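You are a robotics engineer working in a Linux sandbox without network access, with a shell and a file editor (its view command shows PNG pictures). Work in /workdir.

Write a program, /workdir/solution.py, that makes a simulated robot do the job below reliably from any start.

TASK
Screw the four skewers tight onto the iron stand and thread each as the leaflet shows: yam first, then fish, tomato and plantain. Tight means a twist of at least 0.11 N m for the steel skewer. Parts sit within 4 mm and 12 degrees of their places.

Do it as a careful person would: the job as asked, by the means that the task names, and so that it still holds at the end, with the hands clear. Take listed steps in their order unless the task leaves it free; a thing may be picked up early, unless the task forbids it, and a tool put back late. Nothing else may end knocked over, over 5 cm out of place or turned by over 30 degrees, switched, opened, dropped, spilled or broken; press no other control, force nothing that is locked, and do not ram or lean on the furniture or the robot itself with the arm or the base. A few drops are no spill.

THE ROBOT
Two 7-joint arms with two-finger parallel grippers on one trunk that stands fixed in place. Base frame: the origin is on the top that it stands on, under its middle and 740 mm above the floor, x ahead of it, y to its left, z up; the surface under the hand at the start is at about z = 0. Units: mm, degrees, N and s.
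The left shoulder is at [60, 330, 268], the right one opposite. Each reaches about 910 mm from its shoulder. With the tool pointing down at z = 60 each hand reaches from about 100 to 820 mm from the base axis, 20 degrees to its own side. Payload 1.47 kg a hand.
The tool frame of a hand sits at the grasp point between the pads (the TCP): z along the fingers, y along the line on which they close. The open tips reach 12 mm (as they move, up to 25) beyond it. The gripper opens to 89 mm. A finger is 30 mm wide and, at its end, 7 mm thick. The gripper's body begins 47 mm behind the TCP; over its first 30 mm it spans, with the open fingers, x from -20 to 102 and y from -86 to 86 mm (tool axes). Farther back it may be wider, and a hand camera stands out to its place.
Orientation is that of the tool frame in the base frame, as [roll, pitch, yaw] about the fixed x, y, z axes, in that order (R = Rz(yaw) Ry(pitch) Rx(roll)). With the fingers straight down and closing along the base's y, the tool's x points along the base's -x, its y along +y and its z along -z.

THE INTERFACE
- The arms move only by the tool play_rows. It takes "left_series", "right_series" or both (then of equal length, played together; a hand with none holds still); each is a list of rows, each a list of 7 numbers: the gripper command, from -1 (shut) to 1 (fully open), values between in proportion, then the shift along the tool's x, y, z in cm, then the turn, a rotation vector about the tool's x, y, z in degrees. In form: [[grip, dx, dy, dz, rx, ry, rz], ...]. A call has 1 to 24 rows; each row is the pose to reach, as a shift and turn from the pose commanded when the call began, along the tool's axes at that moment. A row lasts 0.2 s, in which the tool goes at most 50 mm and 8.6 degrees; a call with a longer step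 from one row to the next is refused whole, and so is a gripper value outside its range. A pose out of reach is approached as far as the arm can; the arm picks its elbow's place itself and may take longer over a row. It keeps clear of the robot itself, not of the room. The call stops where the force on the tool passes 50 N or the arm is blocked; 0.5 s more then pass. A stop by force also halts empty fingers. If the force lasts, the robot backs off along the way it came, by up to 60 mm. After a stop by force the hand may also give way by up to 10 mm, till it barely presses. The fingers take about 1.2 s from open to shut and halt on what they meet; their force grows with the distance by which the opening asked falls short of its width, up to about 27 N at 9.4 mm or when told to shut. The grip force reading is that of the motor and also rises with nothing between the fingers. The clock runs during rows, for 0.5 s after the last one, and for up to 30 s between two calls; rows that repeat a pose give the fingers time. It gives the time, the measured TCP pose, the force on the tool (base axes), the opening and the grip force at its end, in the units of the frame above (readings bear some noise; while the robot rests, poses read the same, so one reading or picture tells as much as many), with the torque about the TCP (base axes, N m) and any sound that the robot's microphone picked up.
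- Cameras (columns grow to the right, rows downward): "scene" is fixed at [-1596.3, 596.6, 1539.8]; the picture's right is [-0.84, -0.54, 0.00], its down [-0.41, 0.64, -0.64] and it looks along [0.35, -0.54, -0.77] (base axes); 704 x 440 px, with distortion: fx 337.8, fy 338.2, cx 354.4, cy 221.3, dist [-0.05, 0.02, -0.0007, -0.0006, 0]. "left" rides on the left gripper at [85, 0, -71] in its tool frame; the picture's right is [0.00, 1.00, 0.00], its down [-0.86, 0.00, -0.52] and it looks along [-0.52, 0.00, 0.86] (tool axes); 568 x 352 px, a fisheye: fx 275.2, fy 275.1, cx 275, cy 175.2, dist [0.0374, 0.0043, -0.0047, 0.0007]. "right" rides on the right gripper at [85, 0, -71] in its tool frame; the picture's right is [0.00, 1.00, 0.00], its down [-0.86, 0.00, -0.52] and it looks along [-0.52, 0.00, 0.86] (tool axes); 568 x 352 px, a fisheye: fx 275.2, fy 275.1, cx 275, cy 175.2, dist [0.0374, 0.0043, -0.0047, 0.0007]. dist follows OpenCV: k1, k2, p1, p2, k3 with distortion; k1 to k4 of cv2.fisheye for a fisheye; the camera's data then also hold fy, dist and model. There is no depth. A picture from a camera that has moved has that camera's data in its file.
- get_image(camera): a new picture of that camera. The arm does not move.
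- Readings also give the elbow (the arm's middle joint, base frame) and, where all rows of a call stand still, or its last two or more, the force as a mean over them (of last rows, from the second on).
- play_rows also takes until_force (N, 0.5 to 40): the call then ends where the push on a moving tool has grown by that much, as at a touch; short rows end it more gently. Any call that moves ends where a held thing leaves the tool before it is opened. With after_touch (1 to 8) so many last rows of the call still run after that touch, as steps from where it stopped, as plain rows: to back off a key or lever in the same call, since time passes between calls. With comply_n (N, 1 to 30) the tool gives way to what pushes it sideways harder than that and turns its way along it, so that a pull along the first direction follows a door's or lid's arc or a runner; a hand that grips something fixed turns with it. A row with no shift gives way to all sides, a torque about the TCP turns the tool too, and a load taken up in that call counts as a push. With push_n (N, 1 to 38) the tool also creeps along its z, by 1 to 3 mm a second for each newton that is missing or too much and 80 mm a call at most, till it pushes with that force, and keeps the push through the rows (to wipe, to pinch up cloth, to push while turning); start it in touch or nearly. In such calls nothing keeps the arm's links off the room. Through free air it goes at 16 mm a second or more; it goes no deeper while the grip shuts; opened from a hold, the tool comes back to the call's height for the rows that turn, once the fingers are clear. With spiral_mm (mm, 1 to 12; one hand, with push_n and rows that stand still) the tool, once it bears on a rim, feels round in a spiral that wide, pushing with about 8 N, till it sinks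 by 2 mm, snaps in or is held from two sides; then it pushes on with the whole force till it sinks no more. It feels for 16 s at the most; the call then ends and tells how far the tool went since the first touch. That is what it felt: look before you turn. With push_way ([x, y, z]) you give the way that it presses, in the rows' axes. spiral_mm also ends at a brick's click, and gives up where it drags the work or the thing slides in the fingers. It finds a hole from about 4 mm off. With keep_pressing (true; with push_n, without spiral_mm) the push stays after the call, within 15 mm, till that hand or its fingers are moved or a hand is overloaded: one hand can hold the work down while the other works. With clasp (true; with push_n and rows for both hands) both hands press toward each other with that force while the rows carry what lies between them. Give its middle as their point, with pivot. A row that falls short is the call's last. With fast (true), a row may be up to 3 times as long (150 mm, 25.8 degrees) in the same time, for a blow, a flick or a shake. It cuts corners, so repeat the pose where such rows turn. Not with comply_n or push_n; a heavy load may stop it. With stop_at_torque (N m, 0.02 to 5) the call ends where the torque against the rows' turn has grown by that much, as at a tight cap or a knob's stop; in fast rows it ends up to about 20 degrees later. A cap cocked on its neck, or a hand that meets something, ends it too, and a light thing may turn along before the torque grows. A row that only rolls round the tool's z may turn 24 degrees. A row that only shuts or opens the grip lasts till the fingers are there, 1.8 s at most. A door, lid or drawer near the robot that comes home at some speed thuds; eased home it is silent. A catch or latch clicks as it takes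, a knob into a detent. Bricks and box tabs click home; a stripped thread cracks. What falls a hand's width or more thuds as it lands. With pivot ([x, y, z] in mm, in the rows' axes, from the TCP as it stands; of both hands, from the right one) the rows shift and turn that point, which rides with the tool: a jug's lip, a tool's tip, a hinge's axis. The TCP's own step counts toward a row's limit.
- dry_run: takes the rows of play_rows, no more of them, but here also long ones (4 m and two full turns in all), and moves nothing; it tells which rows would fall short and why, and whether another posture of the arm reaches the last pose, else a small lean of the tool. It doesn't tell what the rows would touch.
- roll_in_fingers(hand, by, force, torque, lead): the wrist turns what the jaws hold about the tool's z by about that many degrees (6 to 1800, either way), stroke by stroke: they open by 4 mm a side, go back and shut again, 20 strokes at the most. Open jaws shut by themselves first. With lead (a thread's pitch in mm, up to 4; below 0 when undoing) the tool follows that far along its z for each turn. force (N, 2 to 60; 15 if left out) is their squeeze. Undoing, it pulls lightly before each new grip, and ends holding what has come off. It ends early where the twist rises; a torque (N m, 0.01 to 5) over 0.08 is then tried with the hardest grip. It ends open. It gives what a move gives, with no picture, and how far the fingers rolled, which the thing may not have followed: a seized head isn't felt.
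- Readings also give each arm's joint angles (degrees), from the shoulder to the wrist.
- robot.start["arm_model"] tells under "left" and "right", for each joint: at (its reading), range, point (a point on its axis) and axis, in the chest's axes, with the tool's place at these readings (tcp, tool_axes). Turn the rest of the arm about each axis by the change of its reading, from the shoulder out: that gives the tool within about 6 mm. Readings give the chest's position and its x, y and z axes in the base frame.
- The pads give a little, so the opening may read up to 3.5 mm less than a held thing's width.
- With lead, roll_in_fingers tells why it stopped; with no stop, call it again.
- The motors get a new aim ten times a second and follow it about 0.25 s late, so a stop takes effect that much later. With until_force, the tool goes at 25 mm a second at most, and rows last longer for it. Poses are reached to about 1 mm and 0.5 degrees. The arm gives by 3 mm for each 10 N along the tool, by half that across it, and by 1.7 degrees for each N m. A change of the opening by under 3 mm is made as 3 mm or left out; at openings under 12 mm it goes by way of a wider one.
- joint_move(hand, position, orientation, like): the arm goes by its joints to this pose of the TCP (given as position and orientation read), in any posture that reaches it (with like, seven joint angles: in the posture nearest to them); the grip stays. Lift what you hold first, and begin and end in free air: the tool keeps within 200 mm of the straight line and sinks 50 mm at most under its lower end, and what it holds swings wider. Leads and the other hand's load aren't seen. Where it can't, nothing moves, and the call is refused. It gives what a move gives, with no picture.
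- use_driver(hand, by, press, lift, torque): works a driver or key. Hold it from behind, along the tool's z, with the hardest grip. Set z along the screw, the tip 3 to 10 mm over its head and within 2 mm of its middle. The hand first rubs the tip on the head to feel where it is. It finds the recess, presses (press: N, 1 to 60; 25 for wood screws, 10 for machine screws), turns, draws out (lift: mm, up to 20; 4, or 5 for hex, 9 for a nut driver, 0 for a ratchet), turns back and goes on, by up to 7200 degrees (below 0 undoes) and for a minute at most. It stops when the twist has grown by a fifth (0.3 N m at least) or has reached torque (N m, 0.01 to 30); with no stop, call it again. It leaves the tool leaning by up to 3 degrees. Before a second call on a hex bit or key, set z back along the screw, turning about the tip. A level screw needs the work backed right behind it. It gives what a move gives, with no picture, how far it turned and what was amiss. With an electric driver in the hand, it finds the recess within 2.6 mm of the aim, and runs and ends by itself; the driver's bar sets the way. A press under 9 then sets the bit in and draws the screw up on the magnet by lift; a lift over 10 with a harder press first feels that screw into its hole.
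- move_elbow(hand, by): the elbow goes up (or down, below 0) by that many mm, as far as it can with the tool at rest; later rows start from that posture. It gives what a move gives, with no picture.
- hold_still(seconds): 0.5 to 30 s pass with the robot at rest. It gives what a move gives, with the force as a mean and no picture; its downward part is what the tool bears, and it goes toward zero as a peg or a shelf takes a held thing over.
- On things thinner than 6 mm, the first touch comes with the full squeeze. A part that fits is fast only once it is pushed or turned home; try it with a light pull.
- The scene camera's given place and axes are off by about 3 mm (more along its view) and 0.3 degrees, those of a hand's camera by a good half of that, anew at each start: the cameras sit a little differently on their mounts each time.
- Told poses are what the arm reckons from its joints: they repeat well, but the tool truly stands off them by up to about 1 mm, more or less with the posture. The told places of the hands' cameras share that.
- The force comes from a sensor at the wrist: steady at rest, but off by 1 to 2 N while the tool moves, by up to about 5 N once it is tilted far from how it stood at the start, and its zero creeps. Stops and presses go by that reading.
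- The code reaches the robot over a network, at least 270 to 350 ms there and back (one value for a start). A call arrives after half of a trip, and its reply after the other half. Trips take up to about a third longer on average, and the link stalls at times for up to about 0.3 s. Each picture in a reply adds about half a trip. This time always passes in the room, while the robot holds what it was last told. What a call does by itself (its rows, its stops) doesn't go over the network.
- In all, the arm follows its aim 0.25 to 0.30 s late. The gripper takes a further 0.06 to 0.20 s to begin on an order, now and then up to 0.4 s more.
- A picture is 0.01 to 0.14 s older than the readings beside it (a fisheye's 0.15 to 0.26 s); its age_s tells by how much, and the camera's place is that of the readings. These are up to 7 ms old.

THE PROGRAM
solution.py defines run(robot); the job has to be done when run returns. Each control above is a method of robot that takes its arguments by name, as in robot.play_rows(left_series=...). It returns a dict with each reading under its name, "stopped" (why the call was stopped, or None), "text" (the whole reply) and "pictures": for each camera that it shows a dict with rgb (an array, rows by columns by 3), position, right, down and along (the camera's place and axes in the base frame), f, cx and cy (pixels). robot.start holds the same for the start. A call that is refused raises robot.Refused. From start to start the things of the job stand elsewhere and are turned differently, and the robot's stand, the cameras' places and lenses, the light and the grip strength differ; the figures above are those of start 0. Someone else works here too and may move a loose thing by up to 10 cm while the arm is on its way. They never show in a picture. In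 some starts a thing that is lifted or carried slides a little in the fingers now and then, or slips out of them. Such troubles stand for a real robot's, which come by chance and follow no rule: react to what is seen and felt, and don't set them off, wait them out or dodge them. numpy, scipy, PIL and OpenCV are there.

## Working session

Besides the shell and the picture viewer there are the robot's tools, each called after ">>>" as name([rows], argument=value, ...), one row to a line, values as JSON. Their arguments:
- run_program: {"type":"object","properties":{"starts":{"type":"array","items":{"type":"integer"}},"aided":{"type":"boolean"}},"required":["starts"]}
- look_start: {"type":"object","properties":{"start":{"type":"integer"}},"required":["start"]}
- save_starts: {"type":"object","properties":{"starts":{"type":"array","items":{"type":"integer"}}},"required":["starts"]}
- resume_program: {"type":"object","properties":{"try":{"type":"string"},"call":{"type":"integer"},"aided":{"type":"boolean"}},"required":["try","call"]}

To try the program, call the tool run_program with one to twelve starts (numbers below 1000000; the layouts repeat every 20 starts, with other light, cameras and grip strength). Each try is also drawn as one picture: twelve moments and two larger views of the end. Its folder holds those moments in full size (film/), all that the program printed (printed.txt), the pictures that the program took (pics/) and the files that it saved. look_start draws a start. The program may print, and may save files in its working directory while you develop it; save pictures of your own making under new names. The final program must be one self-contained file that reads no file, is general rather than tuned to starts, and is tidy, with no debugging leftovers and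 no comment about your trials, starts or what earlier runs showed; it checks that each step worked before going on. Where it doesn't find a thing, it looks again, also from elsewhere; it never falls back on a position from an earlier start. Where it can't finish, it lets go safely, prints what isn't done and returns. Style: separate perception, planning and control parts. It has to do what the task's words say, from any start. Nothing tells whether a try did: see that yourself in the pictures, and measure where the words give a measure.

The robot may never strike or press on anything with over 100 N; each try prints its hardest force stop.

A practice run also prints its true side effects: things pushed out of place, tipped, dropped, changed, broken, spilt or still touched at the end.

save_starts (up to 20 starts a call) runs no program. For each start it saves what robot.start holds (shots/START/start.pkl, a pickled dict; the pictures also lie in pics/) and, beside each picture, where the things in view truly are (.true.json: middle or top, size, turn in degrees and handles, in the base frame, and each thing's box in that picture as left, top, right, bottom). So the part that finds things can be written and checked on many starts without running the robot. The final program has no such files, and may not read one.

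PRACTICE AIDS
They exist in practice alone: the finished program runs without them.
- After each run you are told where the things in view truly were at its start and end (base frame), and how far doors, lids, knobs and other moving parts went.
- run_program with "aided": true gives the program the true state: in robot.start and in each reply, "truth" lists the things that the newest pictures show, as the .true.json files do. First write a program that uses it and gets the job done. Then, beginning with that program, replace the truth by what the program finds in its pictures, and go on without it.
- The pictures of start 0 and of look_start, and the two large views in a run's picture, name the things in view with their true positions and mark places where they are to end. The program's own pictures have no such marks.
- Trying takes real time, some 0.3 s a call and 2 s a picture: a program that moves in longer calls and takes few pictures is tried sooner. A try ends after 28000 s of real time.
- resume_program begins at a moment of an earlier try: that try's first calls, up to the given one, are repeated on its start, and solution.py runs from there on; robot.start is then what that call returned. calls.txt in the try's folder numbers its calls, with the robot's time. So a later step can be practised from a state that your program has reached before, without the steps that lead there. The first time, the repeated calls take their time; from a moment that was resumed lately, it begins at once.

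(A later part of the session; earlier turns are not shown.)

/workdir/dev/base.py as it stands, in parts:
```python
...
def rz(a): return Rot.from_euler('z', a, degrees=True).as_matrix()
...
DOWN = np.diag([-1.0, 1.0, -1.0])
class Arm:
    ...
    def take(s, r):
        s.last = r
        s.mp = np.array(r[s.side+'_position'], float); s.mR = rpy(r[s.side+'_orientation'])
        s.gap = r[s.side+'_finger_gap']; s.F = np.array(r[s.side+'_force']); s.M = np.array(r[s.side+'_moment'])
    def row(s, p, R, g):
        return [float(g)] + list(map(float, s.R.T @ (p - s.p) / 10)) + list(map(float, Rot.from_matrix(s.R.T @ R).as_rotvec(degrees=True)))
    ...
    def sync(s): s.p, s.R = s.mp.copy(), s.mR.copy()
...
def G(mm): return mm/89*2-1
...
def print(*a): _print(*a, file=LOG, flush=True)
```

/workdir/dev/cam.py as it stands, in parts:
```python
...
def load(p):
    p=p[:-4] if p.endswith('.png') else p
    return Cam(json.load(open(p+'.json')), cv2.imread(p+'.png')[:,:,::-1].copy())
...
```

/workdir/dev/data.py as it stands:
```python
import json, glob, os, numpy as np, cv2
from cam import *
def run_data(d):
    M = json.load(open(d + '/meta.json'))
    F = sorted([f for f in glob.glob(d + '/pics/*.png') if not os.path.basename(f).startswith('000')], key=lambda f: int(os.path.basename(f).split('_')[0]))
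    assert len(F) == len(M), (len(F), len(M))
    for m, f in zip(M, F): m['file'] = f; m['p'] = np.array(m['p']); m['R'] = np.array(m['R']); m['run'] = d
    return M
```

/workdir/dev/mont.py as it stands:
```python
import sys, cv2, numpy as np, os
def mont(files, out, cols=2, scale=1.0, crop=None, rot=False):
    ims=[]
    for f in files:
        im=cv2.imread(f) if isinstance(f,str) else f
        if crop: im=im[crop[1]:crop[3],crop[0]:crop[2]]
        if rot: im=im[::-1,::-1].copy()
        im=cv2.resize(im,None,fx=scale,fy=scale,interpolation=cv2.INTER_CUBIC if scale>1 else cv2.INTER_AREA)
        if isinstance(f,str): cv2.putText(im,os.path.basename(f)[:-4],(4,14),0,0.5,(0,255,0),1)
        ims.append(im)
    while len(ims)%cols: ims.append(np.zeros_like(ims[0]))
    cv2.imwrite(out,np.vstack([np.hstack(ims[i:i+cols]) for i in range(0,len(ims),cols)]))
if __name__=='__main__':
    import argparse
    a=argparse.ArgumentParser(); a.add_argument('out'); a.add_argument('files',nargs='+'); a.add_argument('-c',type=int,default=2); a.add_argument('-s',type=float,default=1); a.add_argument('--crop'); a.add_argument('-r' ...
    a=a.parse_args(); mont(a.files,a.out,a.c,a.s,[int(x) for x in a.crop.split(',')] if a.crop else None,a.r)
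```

```bash
cd /workdir; python3 -c "
import pickle,numpy as np
for i in range(20):
    s=pickle.load(open(f'shots/{i}/start.pkl','rb'))
    print(i,np.round(s['left_position']),np.round(s['left_joint angles']).astype(int),np.round(s['right_position']),np.round(s['right_joint angles']).astype(int),s['chest position'],np.round(s['arm_model']['left']['joints'][0]['point']) if 'joints' in s['arm_model']['left'] else '')
print(s.keys()); print(s['arm_model'])
"; head -c 1500 runs/015_start309/calls.txt
```

```text
0 [420. 194. 254.] [  38  -18  -16  130   -5   67 -155] [ 374. -115.  312.] [  49  -20  -13  122   -4   77 -142] [-0.1, 0.0, 268.0] 
1 [440. 143. 282.] [  40  -11  -13  119   -2   71 -152] [ 428. -177.  264.] [  82  -26  -51  126  -21   72 -140] [0.2, -0.1, 267.9] 
2 [448. 118. 252.] [  32   -6   -3  120    0   66 -151] [ 360. -152.  343.] [  59  -28  -22  122  -10   84 -139] [0.0, -0.1, 267.9] 
3 [444. 271. 298.] [  71  -30  -50  122  -23   80 -150] [381. -90. 335.] [  46  -15   -8  115   -2   80 -141] [-0.1, -0.0, 268.1] 
4 [419. 196. 290.] [  38  -19  -16  126   -5   73 -155] [ 365. -141.  312.] [  63  -26  -25  126  -11   79 -138] [0.1, 0.1, 267.9] 
5 [374. 114. 343.] [  61  -20  -21  117   -7   82 -138] [ 355. -165.  318.] [  61  -31  -24  128  -12   81 -138] [-0.2, -0.1, 267.8] 
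6 [448. 114. 267.] [  32   -6   -3  117    0   69 -151] [ 387. -253.  330.] [  74  -42  -42  125  -26   89 -140] [-0.1, -0.1, 267.9] 
7 [364. 143. 310.] [  61  -26  -24  126  -11   78 -138] [ 460. -202.  250.] [  99  -35  -67  122  -33   76 -135] [-0.0, 0.1, 268.0] 
8 [373. 120. 331.] [  61  -22  -22  120   -8   80 -138] [ 417. -201.  310.] [  81  -32  -48  122  -23   82 -139] [-0.0, -0.0, 267.9] 
9 [400. 343. 313.] [  59  -42  -44  127  -28   87 -154] [390. -35. 304.] [  38   -7    3  112    1   75 -139] [0.1, 0.2, 267.9] 
10 [445. 127. 264.] [  47   -8  -18  120   -3   68 -150] [ 414. -207.  315.] [  80  -33  -46  122  -24   83 -139] [-0.1, 0.2, 268.1] 
11 [433. 162. 277.] [  40  -14  -14  123   -3   70 -153] [ 432. -165.  289.] [  86  -25  -52  120  -20   76 -139] [0.0, 0.1, 268.1] 
12 [460. 270. 317.] [  69  -25  -50  117  -19   80 -154] [ 368. -133.  346.] [  60  -24  -22  119   -9   83 -139] [-0.1, -0.1, 268.1] 
13 [374. 116. 345.] [  61  -21  -21  117   -7   83 -139] [ 407. -220.  262.] [  78  -36  -49  131  -27   76 -138] [-0.2, -0.0, 268.1] 
14 [363. 147. 339.] [  62  -27  -23  122  -10   83 -138] [ 462. -280.  267.] [  71  -26  -55  124  -22   73 -154] [0.0, 0.1, 268.0] 
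15 [443. 134. 247.] [  40   -8  -12  123   -2   65 -151] [ 397. -237.  266.] [  75  -40  -47  133  -29   78 -138] [0.1, 0.0, 267.9] 
16 [376. 109. 305.] [  60  -20  -21  122   -7   76 -138] [ 416. -202.  290.] [  80  -32  -48  125  -24   79 -139] [-0.1, -0.1, 267.8] 
17 [366. 138. 337.] [  61  -25  -23  121  -10   82 -138] [ 356. -165.  321.] [  60  -31  -24  127  -12   81 -139] [0.0, -0.1, 267.9] 
18 [447. 120. 264.] [  41   -7  -12  118   -2   68 -150] [ 363. -147.  327.] [  61  -27  -23  124  -11   81 -138] [0.2, -0.2, 268.2] 
19 [429. 175. 238.] [  38  -14  -14  130   -4   64 -154] [ 422. -189.  240.] [  82  -28  -52  130  -23   69 -139] [0.1, -0.0, 268.1] 
dict_keys(['stopped', 'text', 't', 'left_position', 'left_orientation', 'left_force', 'left_moment', 'left_finger_gap', 'left_finger_force', 'left_joint angles', 'left_elbow', 'right_position', 'right_orientation', 'right_force', 'right_moment', 'right_finger_gap', 'right_finger_force', 'right_joint angles', 'right_elbow', 'chest position', 'chest axes', 'pictures', 'arm_model'])
{'left': {'at': [38.44, -13.99, -14.49, 129.56, -3.8, 63.94, -153.89], 'range': [[-175.0, 175.0], [-116.0, 118.0], [-175.0, 175.0], [-3.0, 181.0], [-175.0, 175.0], [-95.0, 178.0], [-175.0, 175.0]], 'point': [[60.0, 330.0, 0.0], [60.0, 330.0, 0.0], [4.5, 374.0, 284.3], [51.3, 353.7, 296.6], [360.7, 208.3, 216.3], [360.7, 208.3, 216.3], [429.1, 174.8, 119.5]], 'axis': [[0.0, 0.0, -1.0], [0.6216, 0.7833, 0.0], [0.1893, -0.1503, -0.9703], [0.4116, 0.9093, -0.0605], [-0.8079, 0.3948, 0.4375], [0.4387, 0.8987, -0.0009], [-0.0013, 0.0017, 1.0]], 'slides': [False, False, False, False, False, False, False], 'tcp': [429.3, 174.5, -30.3], 'tool_axes': [[-1.0, -0.0015, -0.0013], [-0.0015, 1.0, -0.0017], [0.0013, -0.0017, -1.0]]}, 'right': {'at': [81.58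, -27.97, -52.51, 130.41, -23.43, 69.2, -138.77], 'range': [[-175.0, 175.0], [-116.0, 118.0], [-175.0, 175.0], [-3.0, 181.0], [-175.0, 175.0], [-95.0, 178.0], [-175.0, 175.0]], 'point': [[60.0, -330.0, 0.0], [60.0, -330.0, 0.0], [39.9, -466.0, 258.8], [85.2, -444.1, 273.8], [365.0, -239.3, 218.6], [365.0, -239.3, 218.6], [422.1, -189.1, 121.6]], 'axis': [[0.0, 0.0, 1.0], [-0.9892, 0.1464, 0.0], [-0.0687, -0.464, 0.8832], [-0.4995, 0.7823, 0.3722], [0.7021, 0.6172, -0.3551], [-0.6601, 0.7512, 0.0005], [-0.0002, 0.0004, -1.0]], 'slides': [False, False, False, False, False, False, False], 'tcp': [422.1, -189.0, -28.2], 'tool_axes': [[-1.0, -0.0013, 0.0002], [-0.0013, 1.0, 0.0004], [-0.0002, 0.0004, -1.0]]}}
1 2.4 s play_rows
2 2.7 s get_image
3 6.0 s play_rows
4 6.4 s get_image
5 8.3 s play_rows
6 8.7 s get_image
7 11.0 s play_rows
8 11.4 s get_image
9 14.9 s play_rows
10 15.3 s get_image
11 18.6 s play_rows
12 18.9 s get_image
13 22.2 s play_rows
14 22.7 s get_image
15 26.4 s play_rows
16 26.7 s get_image
17 28.4 s play_rows
18 30.3 s play_rows
19 30.7 s get_image
20 34.2 s play_rows
21 34.5 s get_image
22 37.8 s play_rows
23 38.2 s get_image
24 41.5 s play_rows
25 41.9 s get_image
26 45.5 s play_rows
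27 45.8 s get_image
28 48.2 s play_rows
29 50.3 s play_rows
30 50.7 s get_image
31 53.1 s play_rows
32 54.9 s play_rows
33 55.3 s get_image
34 56.9 s play_rows
35 59.3 s play_rows
36 60.4 s play_rows
37 60.8 s get_image
38 62.3 s play_rows
39 64.8 s play_rows
40 66.3 s play_rows
41 67.5 s play_rows
42 70.0 s play_rows
43 71.7 s play_rows
44 76.0 s play_rows
45 80.8 s play_rows
46 82.5 s play_rows
47 86.8 s play_rows
48 91.6 s play_rows
49 93.0 s play_rows
50 97.4 s play_rows
51 101.3 s play_rows
52 103.0 s play_rows
53 107.3 s play_rows
54 111.2 s play_rows
55 113.0 s play_rows
56 116.5 s play_rows
57 120.4 s play_rows
58 121.9 s play_rows
59 125.4 s play_rows
60 128.0 s play_rows
61 129.3 s play_rows
62 131.4 s play_rows
63 131.7 s get_image
64 133.8 s play_rows
65 135.6 s play_rows
66 136.7 s play_rows
67 138.4 s play_rows
68 141.2 s play_rows
69 142.8 s play_rows
70 144.4 s play_rows
71 146.1 s play_rows
72 147.4 s play_rows
73 149.0 s play_rows
74 150.3 s play_rows
75 151.8 s 
```

```bash
cd /workdir; cat runs/015_start309/printed.txt | cut -c1-600 | head -20; cd dev; python3 -c "
from data import *
import glob
for d in sorted(glob.glob('../runs/01[345]_*')):
    try: M=run_data(d)
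    except Exception as e: print(d,e); continue
    print(d[-12:], [ (m['side'][0],np.round(m['q']).astype(int).tolist()) for m in M[:2]])
"; grep -m2 -i 'head' ../runs/015_start309/log.txt
```

```text
013_start109 [('l', [68, -39, -21, 146, -14, 71, -124]), ('r', [23, -61, -24, 155, -21, 84, -167])]
013_start111 [('l', [44, -36, -1, 147, -1, 69, -136]), ('r', [53, -77, -38, 153, -38, 98, -144])]
014_start200 [('l', [38, -8, 9, 134, 1, 53, -43]), ('l', [38, 1, 10, 140, -1, 39, -42])]
014_start201 [('l', [78, 6, -32, 120, 4, 55, -46]), ('l', [79, 15, -32, 124, 12, 43, -52])]
014_start202 [('l', [50, 5, -3, 120, 0, 55, -43]), ('l', [50, 13, -2, 125, 1, 43, -44])]
014_start203 [('l', [72, -1, -30, 128, -1, 54, -47]), ('l', [70, 8, -28, 133, 6, 40, -52])]
014_start204 [('l', [46, 6, 2, 119, 0, 55, -43]), ('l', [45, 13, 2, 124, -1, 43, -43])]
014_start205 [('l', [43, 5, 3, 120, 0, 55, -43]), ('l', [43, 12, 4, 125, -1, 42, -43])]
014_start206 [('l', [43, 6, 5, 119, -1, 55, -42]), ('l', [42, 13, 5, 125, -2, 42, -42])]
014_start207 [('l', [42, 0, 10, 126, 0, 54, -38]), ('l', [41, 8, 10, 132, -2, 41, -37])]
014_start208 [('l', [34, 5, 15, 120, -1, 55, -41]), ('l', [34, 13, 14, 125, -4, 43, -39])]
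014_start210 [('l', [58, 6, -11, 120, 1, 55, -44]), ('l', [57, 13, -10, 125, 3, 42, -45])]
014_start212 [('l', [78, -10, -29, 135, -6, 53, -37]), ('l', [78, 1, -29, 141, 0, 39, -42])]
014_start213 [('l', [83, 8, -37, 119, 5, 56, -47]), ('l', [83, 16, -37, 124, 14, 44, -53])]
../runs/015_start300 (17, 16)
015_start305 [('l', [41, -47, -5, 153, -4, 74, -142]), ('r', [46, -81, -41, 151, -41, 102, -153])]
015_start307 [('l', [57, -50, -17, 153, -14, 76, -131]), ('r', [45, -80, -40, 152, -41, 102, -154])]
015_start309 [('l', [-99, 59, 146, 151, -29, 84, -115]), ('r', [32, -70, -36, 153, -34, 93, -164])]
../runs/015_start312 (17, 16)
015_start313 [('l', [40, -47, -5, 153, -4, 74, -142]), ('r', [44, -79, -40, 152, -40, 101, -154])]
015_start314 [('l', [40, -47, -5, 153, -4, 74, -142]), ('r', [37, -74, -38, 152, -37, 96, -160])]
015_start315 [('l', [40, -47, -5, 153, -4, 74, -142]), ('r', [37, -74, -38, 152, -37, 96, -160])]
015_start316 [('l', [55, -49, -16, 153, -13, 76, -133]), ('r', [37, -74, -38, 152, -37, 96, -160])]
../runs/015_start317 (17, 16)
   EXTRA ['head pan, tilt: [-17.3, 56.6]']
   EXTRA ['head pan, tilt: [-17.3, 56.6]']
```

View /workdir/runs/015_start309/film.png

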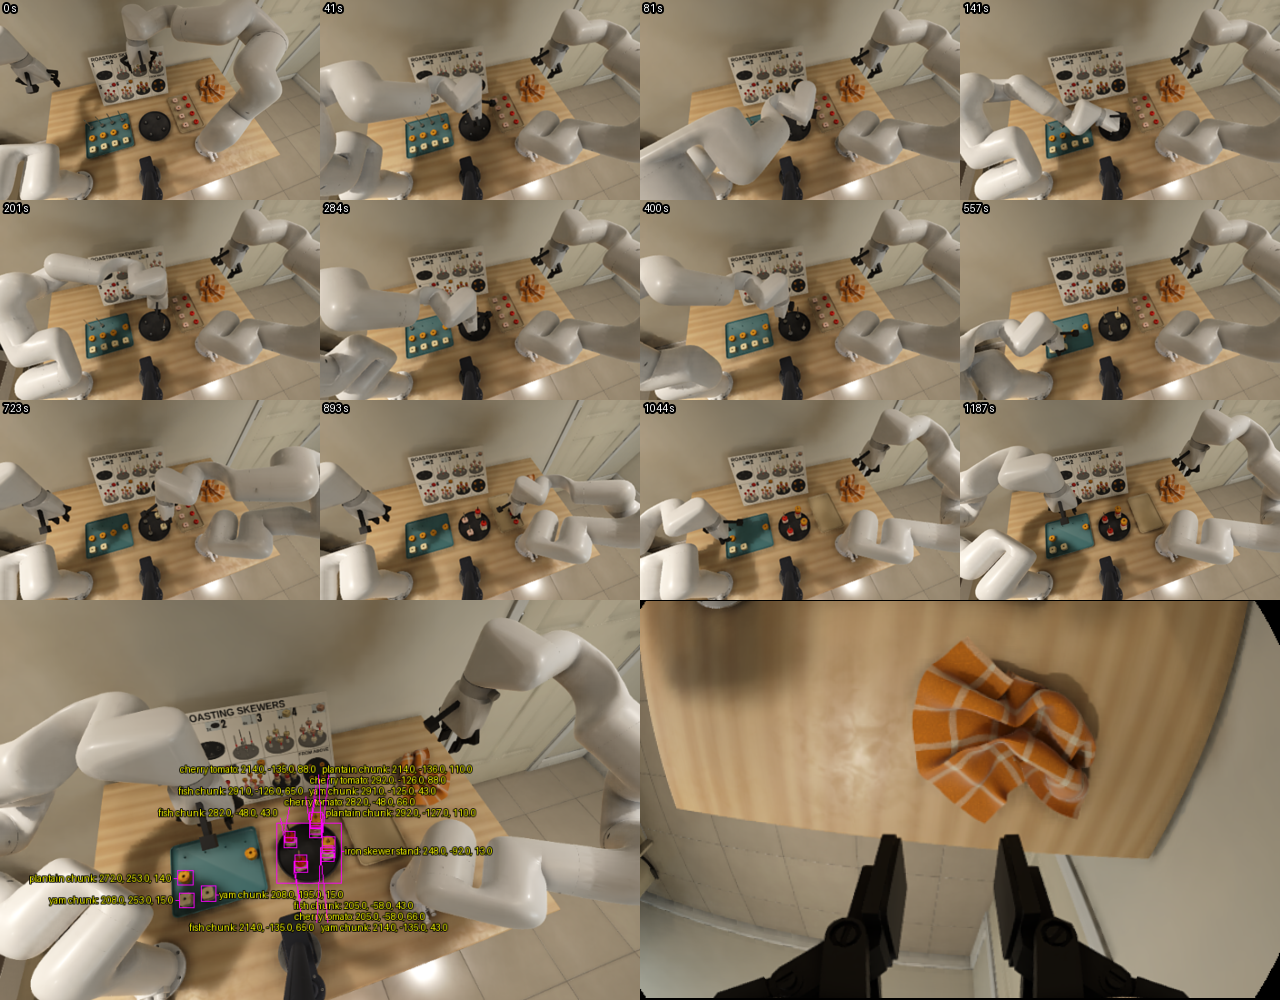

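>>> save_starts(starts=[300,301,302,303,304,305,306,307,308,309,310,311,312,313,314,315,316,317,318,319])

```text
shots/300: start.pkl, pics/000_scene.true.json, pics/000_right.true.json, pics/000_left.true.json
shots/301: start.pkl, pics/000_scene.true.json, pics/000_right.true.json, pics/000_left.true.json
shots/302: start.pkl, pics/000_scene.true.json, pics/000_right.true.json, pics/000_left.true.json
shots/303: start.pkl, pics/000_scene.true.json, pics/000_right.true.json, pics/000_left.true.json
shots/304: start.pkl, pics/000_scene.true.json, pics/000_right.true.json, pics/000_left.true.json
shots/305: start.pkl, pics/000_scene.true.json, pics/000_right.true.json, pics/000_left.true.json
shots/306: start.pkl, pics/000_scene.true.json, pics/000_right.true.json, pics/000_left.true.json
shots/307: start.pkl, pics/000_scene.true.json, pics/000_right.true.json, pics/000_left.true.json
shots/308: start.pkl, pics/000_scene.true.json, pics/000_right.true.json, pics/000_left.true.json
shots/309: start.pkl, pics/000_scene.true.json, pics/000_right.true.json, pics/000_left.true.json
shots/310: start.pkl, pics/000_scene.true.json, pics/000_right.true.json, pics/000_left.true.json
shots/311: start.pkl, pics/000_scene.true.json, pics/000_right.true.json, pics/000_left.true.json
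shots/312: start.pkl, pics/000_scene.true.json, pics/000_right.true.json, pics/000_left.true.json
shots/313: start.pkl, pics/000_scene.true.json, pics/000_right.true.json, pics/000_left.true.json
shots/314: start.pkl, pics/000_scene.true.json, pics/000_right.true.json, pics/000_left.true.json
shots/315: start.pkl, pics/000_scene.true.json, pics/000_right.true.json, pics/000_left.true.json
shots/316: start.pkl, pics/000_scene.true.json, pics/000_right.true.json, pics/000_left.true.json
shots/317: start.pkl, pics/000_scene.true.json, pics/000_right.true.json, pics/000_left.true.json
shots/318: start.pkl, pics/000_scene.true.json, pics/000_right.true.json, pics/000_left.true.json
shots/319: start.pkl, pics/000_scene.true.json, pics/000_right.true.json, pics/000_left.true.json
```

```bash
cd /workdir; python3 -c "
import pickle,numpy as np,json,glob
for i in range(300,320):
    s=pickle.load(open(f'shots/{i}/start.pkl','rb'))
    T={}
    for f in glob.glob(f'shots/{i}/pics/*.true.json'):
        d=json.load(open(f)); d=d['things'] if isinstance(d,dict) and 'things' in d else d
        for t in d:
            c=t.get('centre') or t.get('middle')
            if c: T[(t['name'],tuple(c))]=c
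    def rs(n,b): return sorted(int(np.hypot(c[0]-60,c[1]-b)) for (k,_),c in T.items() if n in k)[:3]
    print(i,np.round(s['left_joint angles'][:3]).astype(int),np.round(s['right_joint angles'][:3]).astype(int),'yam',rs('yam',330),'pl',rs('plantain',330)[:1],'fish',rs('fish',-330),'tom',rs('tomato',-330), 'head' if 'head' in s['text'] else '')
"
```

```text
300 [ 39 -17 -15] [29 -6  1] yam [196, 238, 285] pl [248] fish [139, 196, 254] tom [146, 201, 258] 
301 [ 39 -11 -13] [ 62 -31 -25] yam [266, 308, 355] pl [317] fish [190, 248, 305] tom [212, 264, 319] 
302 [ 39 -15 -14] [ 60 -28 -23] yam [266, 308, 355] pl [317] fish [188, 245, 302] tom [213, 265, 318] 
303 [ 83 -38 -50] [ 45 -14  -6] yam [236, 272, 314] pl [292] fish [193, 250, 307] tom [186, 244, 302] 
304 [ 39 -17 -15] [ 78 -36 -48] yam [266, 308, 355] pl [317] fish [190, 248, 305] tom [212, 264, 319] 
305 [ 40 -10 -12] [ 76 -40 -43] yam [264, 306, 353] pl [314] fish [193, 251, 309] tom [205, 261, 317] 
306 [ 41  -8 -12] [ 82 -25 -52] yam [266, 308, 355] pl [317] fish [190, 248, 305] tom [212, 264, 319] 
307 [ 61 -26 -23] [ 77 -37 -45] yam [232, 279, 329] pl [277] fish [138, 196, 253] tom [163, 213, 267] 
308 [ 44 -16  -7] [ 60 -27 -23] yam [265, 304, 347] pl [320] fish [190, 248, 305] tom [212, 264, 319] 
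309 [-91  50 110] [27 -3  4] yam [168, 201, 244] pl [226] fish [153, 207, 262] tom [138, 196, 254] head
310 [ 75 -20 -51] [ 81 -30 -48] yam [266, 308, 355] pl [317] fish [191, 249, 305] tom [210, 263, 318] 
311 [ 61 -23 -23] [ 80 -33 -46] yam [266, 308, 355] pl [317] fish [189, 246, 304] tom [208, 262, 316] 
312 [ 37 -24 -17] [ 42  -8 -14] yam [192, 235, 283] pl [243] fish [139, 196, 254] tom [146, 201, 258] 
313 [ 39 -13 -14] [ 76 -39 -48] yam [269, 310, 357] pl [319] fish [193, 251, 308] tom [213, 267, 321] 
314 [ 39 -15 -14] [ 61 -34 -24] yam [264, 309, 358] pl [310] fish [189, 247, 304] tom [207, 261, 316] 
315 [ 39 -13 -14] [ 70 -30 -53] yam [266, 308, 355] pl [317] fish [190, 248, 305] tom [212, 264, 319] 
316 [ 60 -20 -21] [ 62 -33 -24] yam [266, 308, 355] pl [317] fish [190, 248, 305] tom [212, 264, 319] 
317 [ 61 -27 -24] [ 83 -24 -52] yam [260, 304, 352] pl [309] fish [186, 243, 300] tom [208, 260, 315] 
318 [ 40 -10 -13] [ 76 -39 -44] yam [266, 308, 355] pl [317] fish [190, 248, 305] tom [212, 264, 319] 
319 [ 62 -30 -25] [ 78 -35 -45] yam [266, 308, 355] pl [317] fish [190, 248, 305] tom [212, 264, 319] 
```

```bash
cd /workdir/dev; cat > kin.py <<'EOF'
from scipy.optimize import least_squares
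class Kin:
    def __init__(s, start, side):
        m = start['arm_model'][side]
        s.at, s.pt, s.ax = np.array(m['at']), np.array(m['point']), np.array(m['axis'])
        s.ax = s.ax / np.linalg.norm(s.ax, axis=1)[:, None]
        s.rng = np.array(m['range']); s.tcp = np.array(m['tcp']); s.TR = np.array(m['tool_axes']).T
        s.cp = np.array(start['chest position']); s.cR = np.array(start['chest axes']).T
    def fk(s, q):
        R, t = np.eye(3), np.zeros(3); pts = []
        for i in range(7):
            pts.append(s.cp + s.cR @ (R @ s.pt[i] + t))
            Ri = Rot.from_rotvec(s.ax[i] * (q[i] - s.at[i]), degrees=True).as_matrix()
            t = t + R @ (s.pt[i] - Ri @ s.pt[i]); R = R @ Ri
        return s.cp + s.cR @ (R @ s.tcp + t), s.cR @ R @ s.TR, pts
    def ik(s, p, R, j3=0):
        d = p - (s.cp + s.pt[0]); az = np.degrees(np.arctan2(d[1], d[0])) * s.ax[0][2]
        best = None
        for j7 in (-120, 0, 120):
            def res(x):
                q = np.insert(x, 2, j3); a, B, _ = s.fk(q)
                return np.concatenate([a - p, 3 * Rot.from_matrix(R.T @ B).as_rotvec(degrees=True)])
            r = least_squares(res, [az, 0, 115, 0, 65, j7], bounds=np.delete(s.rng, 2, 0).T)
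            if best is None or r.cost < best.cost: best = r
        return np.insert(best.x, 2, j3), np.sqrt(2 * best.cost)
EOF
cat > explore10.py <<'EOF'
META = []
def run(robot):
    try: job(robot)
    finally: json.dump(META, open('meta.json', 'w'))
def job(robot):
    L, R = Arm(robot, 'left'), Arm(robot, 'right')
    K = {a.side: Kin(robot.start, a.side) for a in (L, R)}
    S = {'truth': robot.start['truth']}
    def things(n): return [t for t in S['truth'] if n in t['name']]
    def q(a): return np.round(a.last[a.side + '_joint angles']).astype(int)
    def shot(a, tag, **kw):
        r = robot.get_image(camera=a.side); S['truth'] = r['truth']
        META.append(dict(tag=tag, side=a.side, p=a.mp.tolist(), R=a.mR.tolist(), gap=a.gap, q=a.last[a.side + '_joint angles'], truth=[{k: t.get(k) for k in ('name', 'centre', 'yaw', 'tilt')} for t in r['truth']], **kw))
    def go(a, *x, **k):
        r = a.go(*x, **k); S['truth'] = r['truth']
        d = np.linalg.norm(a.p - a.mp); ang = Rot.from_matrix(a.R.T @ a.mR).magnitude() * 57.3
        print(a.side, 't', a.last['t'], a.p.round(), q(a), 'elbow', np.round(a.last[a.side + '_elbow']), 'F', a.F, 'SHORT %.1f %.1f' % (d, ang) if d > 3 or ang > 2 else '')
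        if d > 4 or ang > 3: a.sync(); print([l for l in r['text'].split('\n') if not l.startswith(('left_', 'right_', 'chest', 't:', 'stops so'))])
        return r
    def reset(a, p, Y):
        like, e = K[a.side].ik(np.array(p, float), Y)
        print('reset', a.side, q(a), like.round(), e)
        try:
            r = robot.joint_move(hand=a.side, position=list(map(float, p)), orientation=Rot.from_matrix(Y).as_euler('xyz', degrees=True).tolist(), like=like.tolist())
            a.take(r); a.p, a.R = np.array(p, float), Y; print('  ->', r['t'], q(a), a.mp, r['stopped'], r['text'][:200])
        except robot.Refused as e: print('  refused', e)
    def dry(a, poses):
        r = robot.dry_run(**{a.side + '_series': [a.row(np.array(p, float), Y, 0) for p, Y in poses]})
        print('DRY', {k: v for k, v in r.items() if k not in ('truth', 'pictures')})
    reset(L, [420, 250, 320], DOWN); reset(R, [420, -250, 320], DOWN)
    go(R, [265, -380, 240], DOWN); shot(R, 'survey')
    near = sorted([t for t in things('fish') + things('tomato') if np.hypot(t['centre'][0] - 60, t['centre'][1] + 330) < 200], key=lambda t: t['centre'][1])
    print(near)
    for t in near[:2]:
        P = np.array(t['centre'][:2] + [0]); Y = rz(-90) @ DOWN
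        dry(R, [(P + [0, 0, 190], Y), (P + [0, 0, 85], Y), (P + [0, 0, 31], Y)])
    go(R, [330, -600, 300], rz(-60) @ DOWN); go(R, [100, -740, 320], rz(-90) @ DOWN)
    go(L, [300, 100, 240], rz(90) @ DOWN)
    for t in near:
        P = np.array(t['centre'][:2] + [0]); az = np.degrees(np.arctan2(P[1] + 330, P[0] - 60)); Y = rz(180 + (0 if abs(az) < 45 else np.sign(az) * 90)) @ DOWN
        print('TARGET', t['name'], P, az)
        dry(L, [(P + [0, 0, 190], Y), (P + [0, 0, 85], Y), (P + [0, 0, 31], Y)])
        go(L, P + [0, 0, 192], Y, grip=G(44)); shot(L, 'high', name=t['name']); go(L, P + [0, 0, 85]); shot(L, 'hover', name=t['name'], at=P.tolist()); go(L, P + [0, 0, 31], step=8, until_force=4)
        go(L, grip=G(26)); shot(L, 'gripped', name=t['name'], at=P.tolist()); print(L.gap, [(u['centre'], u['yaw']) for u in things(t['name']) if np.hypot(*(u['centre'] - P)[:2]) < 15])
        go(L, grip=G(44)); go(L, P + [0, 0, 192])
    go(L, [300, 100, 240], rz(90) @ DOWN); go(L, [265, 190, 240], DOWN); shot(L, 'survey')
    near = [t for t in things('yam') if np.hypot(t['centre'][0] - 60, t['centre'][1] - 330) < 205]
    go(L, [330, 600, 300], rz(60) @ DOWN); go(L, [100, 740, 320], rz(90) @ DOWN)
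    go(R, [330, -600, 300], rz(-60) @ DOWN); go(R, [330, -200, 240], rz(-90) @ DOWN)
    for t in near:
        P = np.array(t['centre'][:2] + [0]); Y = rz(-90) @ DOWN
        print('TARGET', t['name'], P)
        go(R, P + [0, 0, 192], Y); go(R, P + [0, 0, 160], grip=G(44))
        dry(R, [(P + [0, 0, 85], Y), (P + [0, 0, 31], Y)])
        dry(R, [(P + [0, 0, 85], rz(-179) @ DOWN), (P + [0, 0, 31], rz(-179) @ DOWN)])
EOF
cat base.py kin.py explore10.py > ../solution.py
```

```text
(no output)
```

>>> run_program(starts=[309,300], aided=true)

```text
start 309: the program ran to its end; ended at 91 s after 54 calls; force stops 0; side effects: none; picture: runs/017_start309/film.png
truly, at the start (base frame, mm): iron skewer stand middle [248.0, -93.0, 13.0], turned -83.0 degrees; yam chunk middle [209.0, 252.0, 15.0], turned -90.0 degrees; fish chunk middle [198.0, -262.0, 15.0], turned -90.0 degrees; cherry tomato middle [198.0, -328.0, 17.0], turned -90.0 degrees; plantain chunk middle [273.0, 252.0, 14.0], turned -90.0 degrees; yam chunk middle [209.0, 194.0, 15.0], turned -90.0 degrees; fish chunk middle [256.0, -262.0, 15.0], turned -90.0 degrees; cherry tomato middle [256.0, -328.0, 17.0], turned -90.0 degrees; plantain chunk middle [273.0, 194.0, 14.0], turned -90.0 degrees; yam chunk middle [209.0, 136.0, 15.0], turned -90.0 degrees; fish chunk middle [314.0, -262.0, 15.0], turned -90.0 degrees; cherry tomato middle [314.0, -328.0, 17.0], turned -90.0 degrees; plantain chunk middle [273.0, 136.0, 14.0], turned -90.0 degrees; yam chunk middle [209.0, 78.0, 15.0], turned -90.0 degrees; fish chunk middle [372.0, -262.0, 15.0], turned -90.0 degrees; cherry tomato middle [372.0, -328.0, 17.0], turned -90.0 degrees
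truly, at the end (base frame, mm): iron skewer stand middle [248.0, -93.0, 13.0], turned -83.0 degrees; yam chunk middle [209.0, 252.0, 15.0], turned -90.0 degrees; fish chunk middle [198.0, -263.0, 15.0], turned -90.0 degrees; cherry tomato middle [198.0, -328.0, 17.0], turned -90.0 degrees; plantain chunk middle [273.0, 252.0, 14.0], turned -90.0 degrees; yam chunk middle [209.0, 194.0, 15.0], turned -90.0 degrees; fish chunk middle [256.0, -262.0, 15.0], turned -90.0 degrees; cherry tomato middle [256.0, -328.0, 17.0], turned -90.0 degrees; plantain chunk middle [273.0, 194.0, 14.0], turned -90.0 degrees; yam chunk middle [209.0, 136.0, 15.0], turned -90.0 degrees; fish chunk middle [314.0, -262.0, 15.0], turned -90.0 degrees; cherry tomato middle [314.0, -328.0, 17.0], turned -90.0 degrees; plantain chunk middle [273.0, 136.0, 14.0], turned -90.0 degrees; yam chunk middle [209.0, 78.0, 15.0], turned -90.0 degrees; fish chunk middle [372.0, -262.0, 15.0], turned -90.0 degrees; cherry tomato middle [372.0, -328.0, 17.0], turned -90.0 degrees

start 300: the program ran to its end; ended at 86 s after 50 calls; force stops 0; side effects: none; picture: runs/017_start300/film.png
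truly, at the start (base frame, mm): iron skewer stand middle [247.0, -154.0, 13.0], turned -84.0 degrees; yam chunk middle [209.0, 202.0, 15.0], turned -90.0 degrees; fish chunk middle [198.0, -312.0, 15.0], turned -90.0 degrees; cherry tomato middle [198.0, -378.0, 17.0], turned -90.0 degrees; plantain chunk middle [273.0, 202.0, 14.0], turned -90.0 degrees; yam chunk middle [209.0, 144.0, 15.0], turned -90.0 degrees; fish chunk middle [256.0, -312.0, 15.0], turned -90.0 degrees; cherry tomato middle [256.0, -378.0, 17.0], turned -90.0 degrees; plantain chunk middle [273.0, 144.0, 14.0], turned -90.0 degrees; yam chunk middle [209.0, 86.0, 15.0], turned -90.0 degrees; fish chunk middle [314.0, -312.0, 15.0], turned -90.0 degrees; cherry tomato middle [314.0, -378.0, 17.0], turned -90.0 degrees; plantain chunk middle [273.0, 86.0, 14.0], turned -90.0 degrees; yam chunk middle [209.0, 28.0, 15.0], turned -90.0 degrees; fish chunk middle [372.0, -312.0, 15.0], turned -90.0 degrees; cherry tomato middle [372.0, -378.0, 17.0], turned -90.0 degrees
truly, at the end (base frame, mm): iron skewer stand middle [247.0, -154.0, 13.0], turned -84.0 degrees; yam chunk middle [209.0, 202.0, 15.0], turned -90.0 degrees; fish chunk middle [198.0, -312.0, 15.0], turned -90.0 degrees; cherry tomato middle [198.0, -378.0, 17.0], turned -90.0 degrees; plantain chunk middle [273.0, 202.0, 14.0], turned -90.0 degrees; yam chunk middle [209.0, 144.0, 15.0], turned -90.0 degrees; fish chunk middle [256.0, -312.0, 15.0], turned -90.0 degrees; cherry tomato middle [256.0, -378.0, 17.0], turned -90.0 degrees; plantain chunk middle [273.0, 144.0, 14.0], turned -90.0 degrees; yam chunk middle [209.0, 86.0, 15.0], turned -90.0 degrees; fish chunk middle [314.0, -312.0, 15.0], turned -90.0 degrees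; cherry tomato middle [314.0, -378.0, 17.0], turned -90.0 degrees; plantain chunk middle [273.0, 86.0, 14.0], turned -90.0 degrees; yam chunk middle [209.0, 28.0, 15.0], turned -90.0 degrees; fish chunk middle [372.0, -312.0, 15.0], turned -90.0 degrees; cherry tomato middle [372.0, -378.0, 17.0], turned -90.0 degrees
```

```bash
cd /workdir; cut -c1-520 runs/017_start309/log.txt | sed 's/head pan.*//' ; echo; grep -E 'DRY|SHORT|reset|->|TARGET|STOP' runs/017_start300/log.txt | cut -c1-420
```

```text
reset left [ -91   50  110  118  -46   86 -148] [  13.  -21.    0.  123.    0.   78. -167.] 3.317525989705806e-13
  -> 4.5 [  13  -21    0  123    0   78 -167] [420.3 250.2 320.3] None t: 4.5
left_position: [420.3, 250.2, 320.3]
left_orientation: [-179.9, 0.0, -179.9]
left_force: [0.2, 0.1, -0.1]
left_moment: [0.0, 0.04, 0.0]
left_finger_gap: 88.8
left_finger_force: 0.0
left_joint a
reset right [  27   -3    4  112    0   70 -149] [  13.  -22.    0.  123.    0.   78. -167.] 3.318875320955177e-13
  -> 7.0 [  14  -21   -1  123    0   78 -167] [ 420.6 -249.2  320.1] None t: 7.0
left_position: [420.4, 250.2, 320.0]
left_orientation: [-179.9, 0.0, -179.9]
left_force: [0.0, 0.1, 0.0]
left_moment: [-0.02, 0.0, 0.0]
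left_finger_gap: 88.8
left_finger_force: 0.0
left_joint a
right t 9.9 [ 265. -380.  240.] [  24  -64  -26  156  -24   86 -166] elbow [-152. -452.  438.] F [-0.1  0.2  0.3] 
[{'name': 'cherry tomato', 'centre': [198.0, -328.0, 17.0], 'size': [30.0, 30.0, 25.0], 'yaw': -90.0, 'tilt': 0, 'foot_top_z': [4.0, 29.0]}, {'name': 'cherry tomato', 'centre': [256.0, -328.0, 17.0], 'size': [30.0, 30.0, 25.0], 'yaw': -90.0, 'tilt': 0, 'foot_top_z': [4.0, 29.0]}, {'name': 'fish chunk', 'centre': [198.0, -262.0, 15.0], 'size': [32.0, 29.0, 21.0], 'yaw': -90.0, 'tilt': 0, 'foot_top_z': [4.0, 25.0]}]
DRY {'stopped': None, 'text': "right hand would fall short: row 1, 2, 3 (row 1: the arm would meet the robot's body; short by 22.0 mm and 20.0 degrees; no clear posture reaches the last pose from here; it does with the tool turned by [0.0, 30.0, 0.0] degrees about the base axes)", 'right hand would fall short': "row 1, 2, 3 (row 1: the arm would meet the robot's body; short by 22.0 mm and 20.0 degrees; no clear posture reaches the last pose from here; it does with the tool turned by [0.0, 30.0, 0.0] degrees about t
DRY {'stopped': None, 'text': 'every row is in reach', 'every row is in reach': ''}
right t 13.7 [ 330. -600.  300.] [  20  -34  -51  122  -26   81 -141] elbow [ -53. -414.  531.] F [-0.2  0.1 -0.2] 
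right t 16.1 [ 100. -740.  320.] [   0  -41  -61  113  -35   90 -144] elbow [-113. -377.  505.] F [-0.2  0.2  0.3] 
left t 19.5 [300. 100. 240.] [  8 -32  31 140  17  69 -62] elbow [-61. 320. 540.] F [0.2 0.2 0. ] 
TARGET cherry tomato [ 198. -328.    0.] 0.8303154862580109
DRY {'stopped': None, 'text': 'every row is in reach', 'every row is in reach': ''}
left t 23.2 [ 198. -328.  192.] [ 58  52  41  55 -32  83  91] elbow [166.  96. 418.] F [0.4 0.  0. ] 
left t 25.3 [ 198. -328.   85.] [ 55  56  40  66 -36  69  94] elbow [185.  92. 396.] F [ 0.1 -0.2  0.2] 
left t 29.0 [ 198. -328.   31.] [ 56  60  38  68 -37  63  95] elbow [189.  84. 376.] F [0.1 0.  0. ] 
left t 30.5 [ 198. -328.   31.] [ 56  60  38  68 -37  63  95] elbow [189.  84. 376.] F [ 0.2 -0.1  0.3] 
28.0 [([198.0, -328.0, 17.0], -90.0)]
left t 32.6 [ 198. -328.   31.] [ 56  60  38  68 -37  63  95] elbow [189.  84. 376.] F [ 0.2  0.1 -0.1] 
left t 34.5 [ 198. -328.  192.] [ 57  51  42  56 -32  82  92] elbow [167.  98. 420.] F [ 0.2  0.2 -0.4] 
TARGET cherry tomato [ 256. -328.    0.] 0.5846305207051778
DRY {'stopped': None, 'text': 'every row is in reach', 'every row is in reach': ''}
left t 36.2 [ 256. -328.  192.] [ 57  56  40  46 -32  86  85] elbow [176.  89. 399.] F [-0.2  0.1 -0.3] 
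left t 38.2 [ 256. -328.   85.] [ 53  60  40  59 -36  72  88] elbow [198.  91. 380.] F [ 0.3 -0.5  0.3] 
left t 41.9 [ 256. -328.   31.] [ 54  64  37  61 -37  66  89] elbow [202.  85. 360.] F [ 0.1  0.  -0.2] 
left t 43.5 [ 256. -328.   31.] [ 54  64  37  61 -37  66  89] elbow [202.  85. 360.] F [ 0.1  0.1 -0.1] 
28.0 [([256.0, -329.0, 17.0], -90.0)]
left t 45.6 [ 256. -328.   31.] [ 54  64  37  61 -37  66  89] elbow [202.  85. 360.] F [ 0.1  0.1 -0.1] 
left t 47.6 [ 256. -328.  192.] [ 57  56  41  46 -34  86  85] elbow [177.  89. 397.] F [ 0.3  0.1 -0.3] 
TARGET fish chunk [ 198. -262.    0.] 26.23193993315662
DRY {'stopped': None, 'text': 'every row is in reach', 'every row is in reach': ''}
left t 49.7 [ 198. -262.  192.] [ 43  37  47  83 -28  72  93] elbow [184. 163. 481.] F [ 0.4  0.  -0.1] 
left t 51.8 [ 198. -262.   85.] [ 44  44  44  90 -34  60  97] elbow [203. 144. 451.] F [ 0.3  0.6 -0.2] 
left t 55.5 [ 198. -262.   31.] [ 46  49  40  91 -37  54  98] elbow [209. 129. 430.] F [ 0.3  0.1 -0.1] 
left t 57.6 [ 198. -262.   31.] [ 46  49  40  91 -37  54  98] elbow [209. 129. 430.] F [0.3 0.1 0.1] 
30.4 [([198.0, -263.0, 15.0], -90.0)]
left t 59.6 [ 198. -262.   31.] [ 46  49  40  91 -37  54  98] elbow [209. 129. 430.] F [ 0.3  0.2 -0.1] 
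left t 61.5 [ 198. -262.  192.] [ 43  37  47  83 -28  72  93] elbow [183. 162. 481.] F [ 0.5  0.2 -0.4] 
left t 64.8 [300. 100. 240.] [  8 -32  30 140  17  69 -62] elbow [-61. 321. 540.] F [ 0.7 -0.1 -0.1] 
left t 68.2 [265. 190. 240.] [  30  -47    3  153    2   74 -148] elbow [-96. 417. 506.] F [ 0.2 -0.1 -0.2] 
left t 71.9 [330. 600. 300.] [   1  -25  -38  124  -16   77 -151] elbow [-27. 363. 551.] F [ 0.3 -0.1 -0.1] 
left t 74.4 [100. 740. 320.] [ -15  -27  -56  115  -22   82 -155] elbow [-55. 343. 542.] F [ 0.1 -0.2 -0.4] 
right t 77.5 [ 330. -600.  300.] [  20  -34  -51  123  -26   81 -141] elbow [ -54. -414.  530.] F [0.  0.3 0.2] 
right t 81.5 [ 330. -200.  240.] [ 24 -35   1 146   1  69 -65] elbow [ -54. -380.  538.] F [-0.3  0.1  0. ] 
TARGET yam chunk [209. 252.   0.]
right t 84.8 [209. 252. 192.] [ 48  24  32  95 -14  65  -7] elbow [ 148. -193.  518.] F [ 0.   0.1 -0.1] SHORT 34.5 0.2
['right hand out of reach, approached as far as the arm can: row 12 (row 12: the arm would meet the other arm; short by 34.0 mm and 0.0 degrees)', "right joints allow a turn about the tool's z of: [0.0, -40.0]", '
right t 86.4 [209. 252. 160.] [ 47  24  32  95 -14  65  -7] elbow [ 147. -194.  518.] F [ 0.2  0.3 -0.1] SHORT 49.9 0.1
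['right hand out of reach, approached as far as the arm can: row 1 (row 1: the arm would meet the other arm; short by 25.0 mm and 0.0 degrees)', "right joints allow a turn about the tool's z of: [190.0, -40.0]", '
DRY {'stopped': None, 'text': 'every row is in reach', 'every row is in reach': ''}
DRY {'stopped': None, 'text': 'every row is in reach', 'every row is in reach': ''}
TARGET yam chunk [209. 194.   0.]
right t 89.3 [209. 194. 192.] [ 45  19  33 102 -12  62  -8] elbow [ 136. -213.  531.] F [0.1 0.3 0. ] 
right t 90.5 [209. 194. 160.] [ 46  21  32 105 -13  58  -7] elbow [ 142. -206.  526.] F [ 0.   0.4 -0.3] 
DRY {'stopped': None, 'text': 'every row is in reach', 'every row is in reach': ''}
DRY {'stopped': None, 'text': 'every row is in reach', 'every row is in reach': ''}

reset left [  39  -17  -15  124   -4   72 -154] [  13.  -21.    0.  123.   -0.   78. -167.] 1.388920788490286e-13
  -> 1.6 [  14  -22   -1  123    0   78 -167] [419.8 250.3 319.8] None t: 1.6
reset right [  29   -6    1  114    0   72 -150] [  13.  -21.    0.  123.   -0.   78. -167.] 1.6736685174173748e-13
  -> 3.4 [  14  -22   -1  123    0   78 -167] [ 419.8 -249.9  320.2] None t: 3.4
DRY {'stopped': None, 'text': "right hand would fall short: row 1, 2, 3 (row 1: the arm would meet the robot's body; short by 7.0 mm and 7.0 degrees; no clear posture reaches the last pose from here; it does with the tool turned by [0.0, 15.0, 0.0] degrees about the base axes)", 'right hand would fall short': "row 1, 2, 3 (row 1: the arm would meet the robot's body; short by 7.0 mm and 7.0 degrees; no clear posture r
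DRY {'stopped': None, 'text': "right hand would fall short: row 1, 2, 3 (row 1: the arm would meet the robot's body; short by 27.0 mm and 22.0 degrees; no clear posture reaches the last pose from here; it does with the tool turned by [0.0, 30.0, 0.0] degrees about the base axes)", 'right hand would fall short': "row 1, 2, 3 (row 1: the arm would meet the robot's body; short by 27.0 mm and 22.0 degrees; no clear postu
TARGET cherry tomato [ 198. -378.    0.] -19.17900802581072
DRY {'stopped': None, 'text': 'left hand would fall short: row 1, 2 (row 1: the arm is stretched; short by 21.0 mm and 4.0 degrees; another posture of the arm reaches the last pose)', 'left hand would fall short': 'row 1, 2 (row 1: the arm is stretched; short by 21.0 mm and 4.0 degrees; another posture of the arm reaches the last pose)'}
left t 20.1 [ 198. -378.  192.] [ 72  67  36  20 -33  96  80] elbow [118.  47. 341.] F [ 0.  -0.1  0.7] SHORT 21.9 3.9
left t 31.1 [ 198. -378.  192.] [ 74  74  30  22 -29  86  80] elbow [118.  40. 305.] F [ 0.  -0.9 -0.3] SHORT 84.8 0.4
TARGET fish chunk [ 198. -312.    0.] 7.431407971172507
DRY {'stopped': None, 'text': 'every row is in reach', 'every row is in reach': ''}
TARGET fish chunk [ 256. -312.    0.] 5.247138901616438
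DRY {'stopped': None, 'text': 'every row is in reach', 'every row is in reach': ''}
TARGET yam chunk [209. 202.   0.]
DRY {'stopped': None, 'text': 'every row is in reach', 'every row is in reach': ''}
DRY {'stopped': None, 'text': 'every row is in reach', 'every row is in reach': ''}
```

```bash
cd /workdir/dev; python3 -c "
from data import *
from mont import mont
fs=[]
for r in (305,307,309,313,314,315):
    M=run_data(f'../runs/015_start{r}')
    c=[m for m in M if m['tag']=='cal']
    fs.append(c[(r%4)]['file'] if r%2 else c[4+r%4]['file'])
mont(fs,'../pics/a.png',2,1.0)
"
```

```text
(no output)
```

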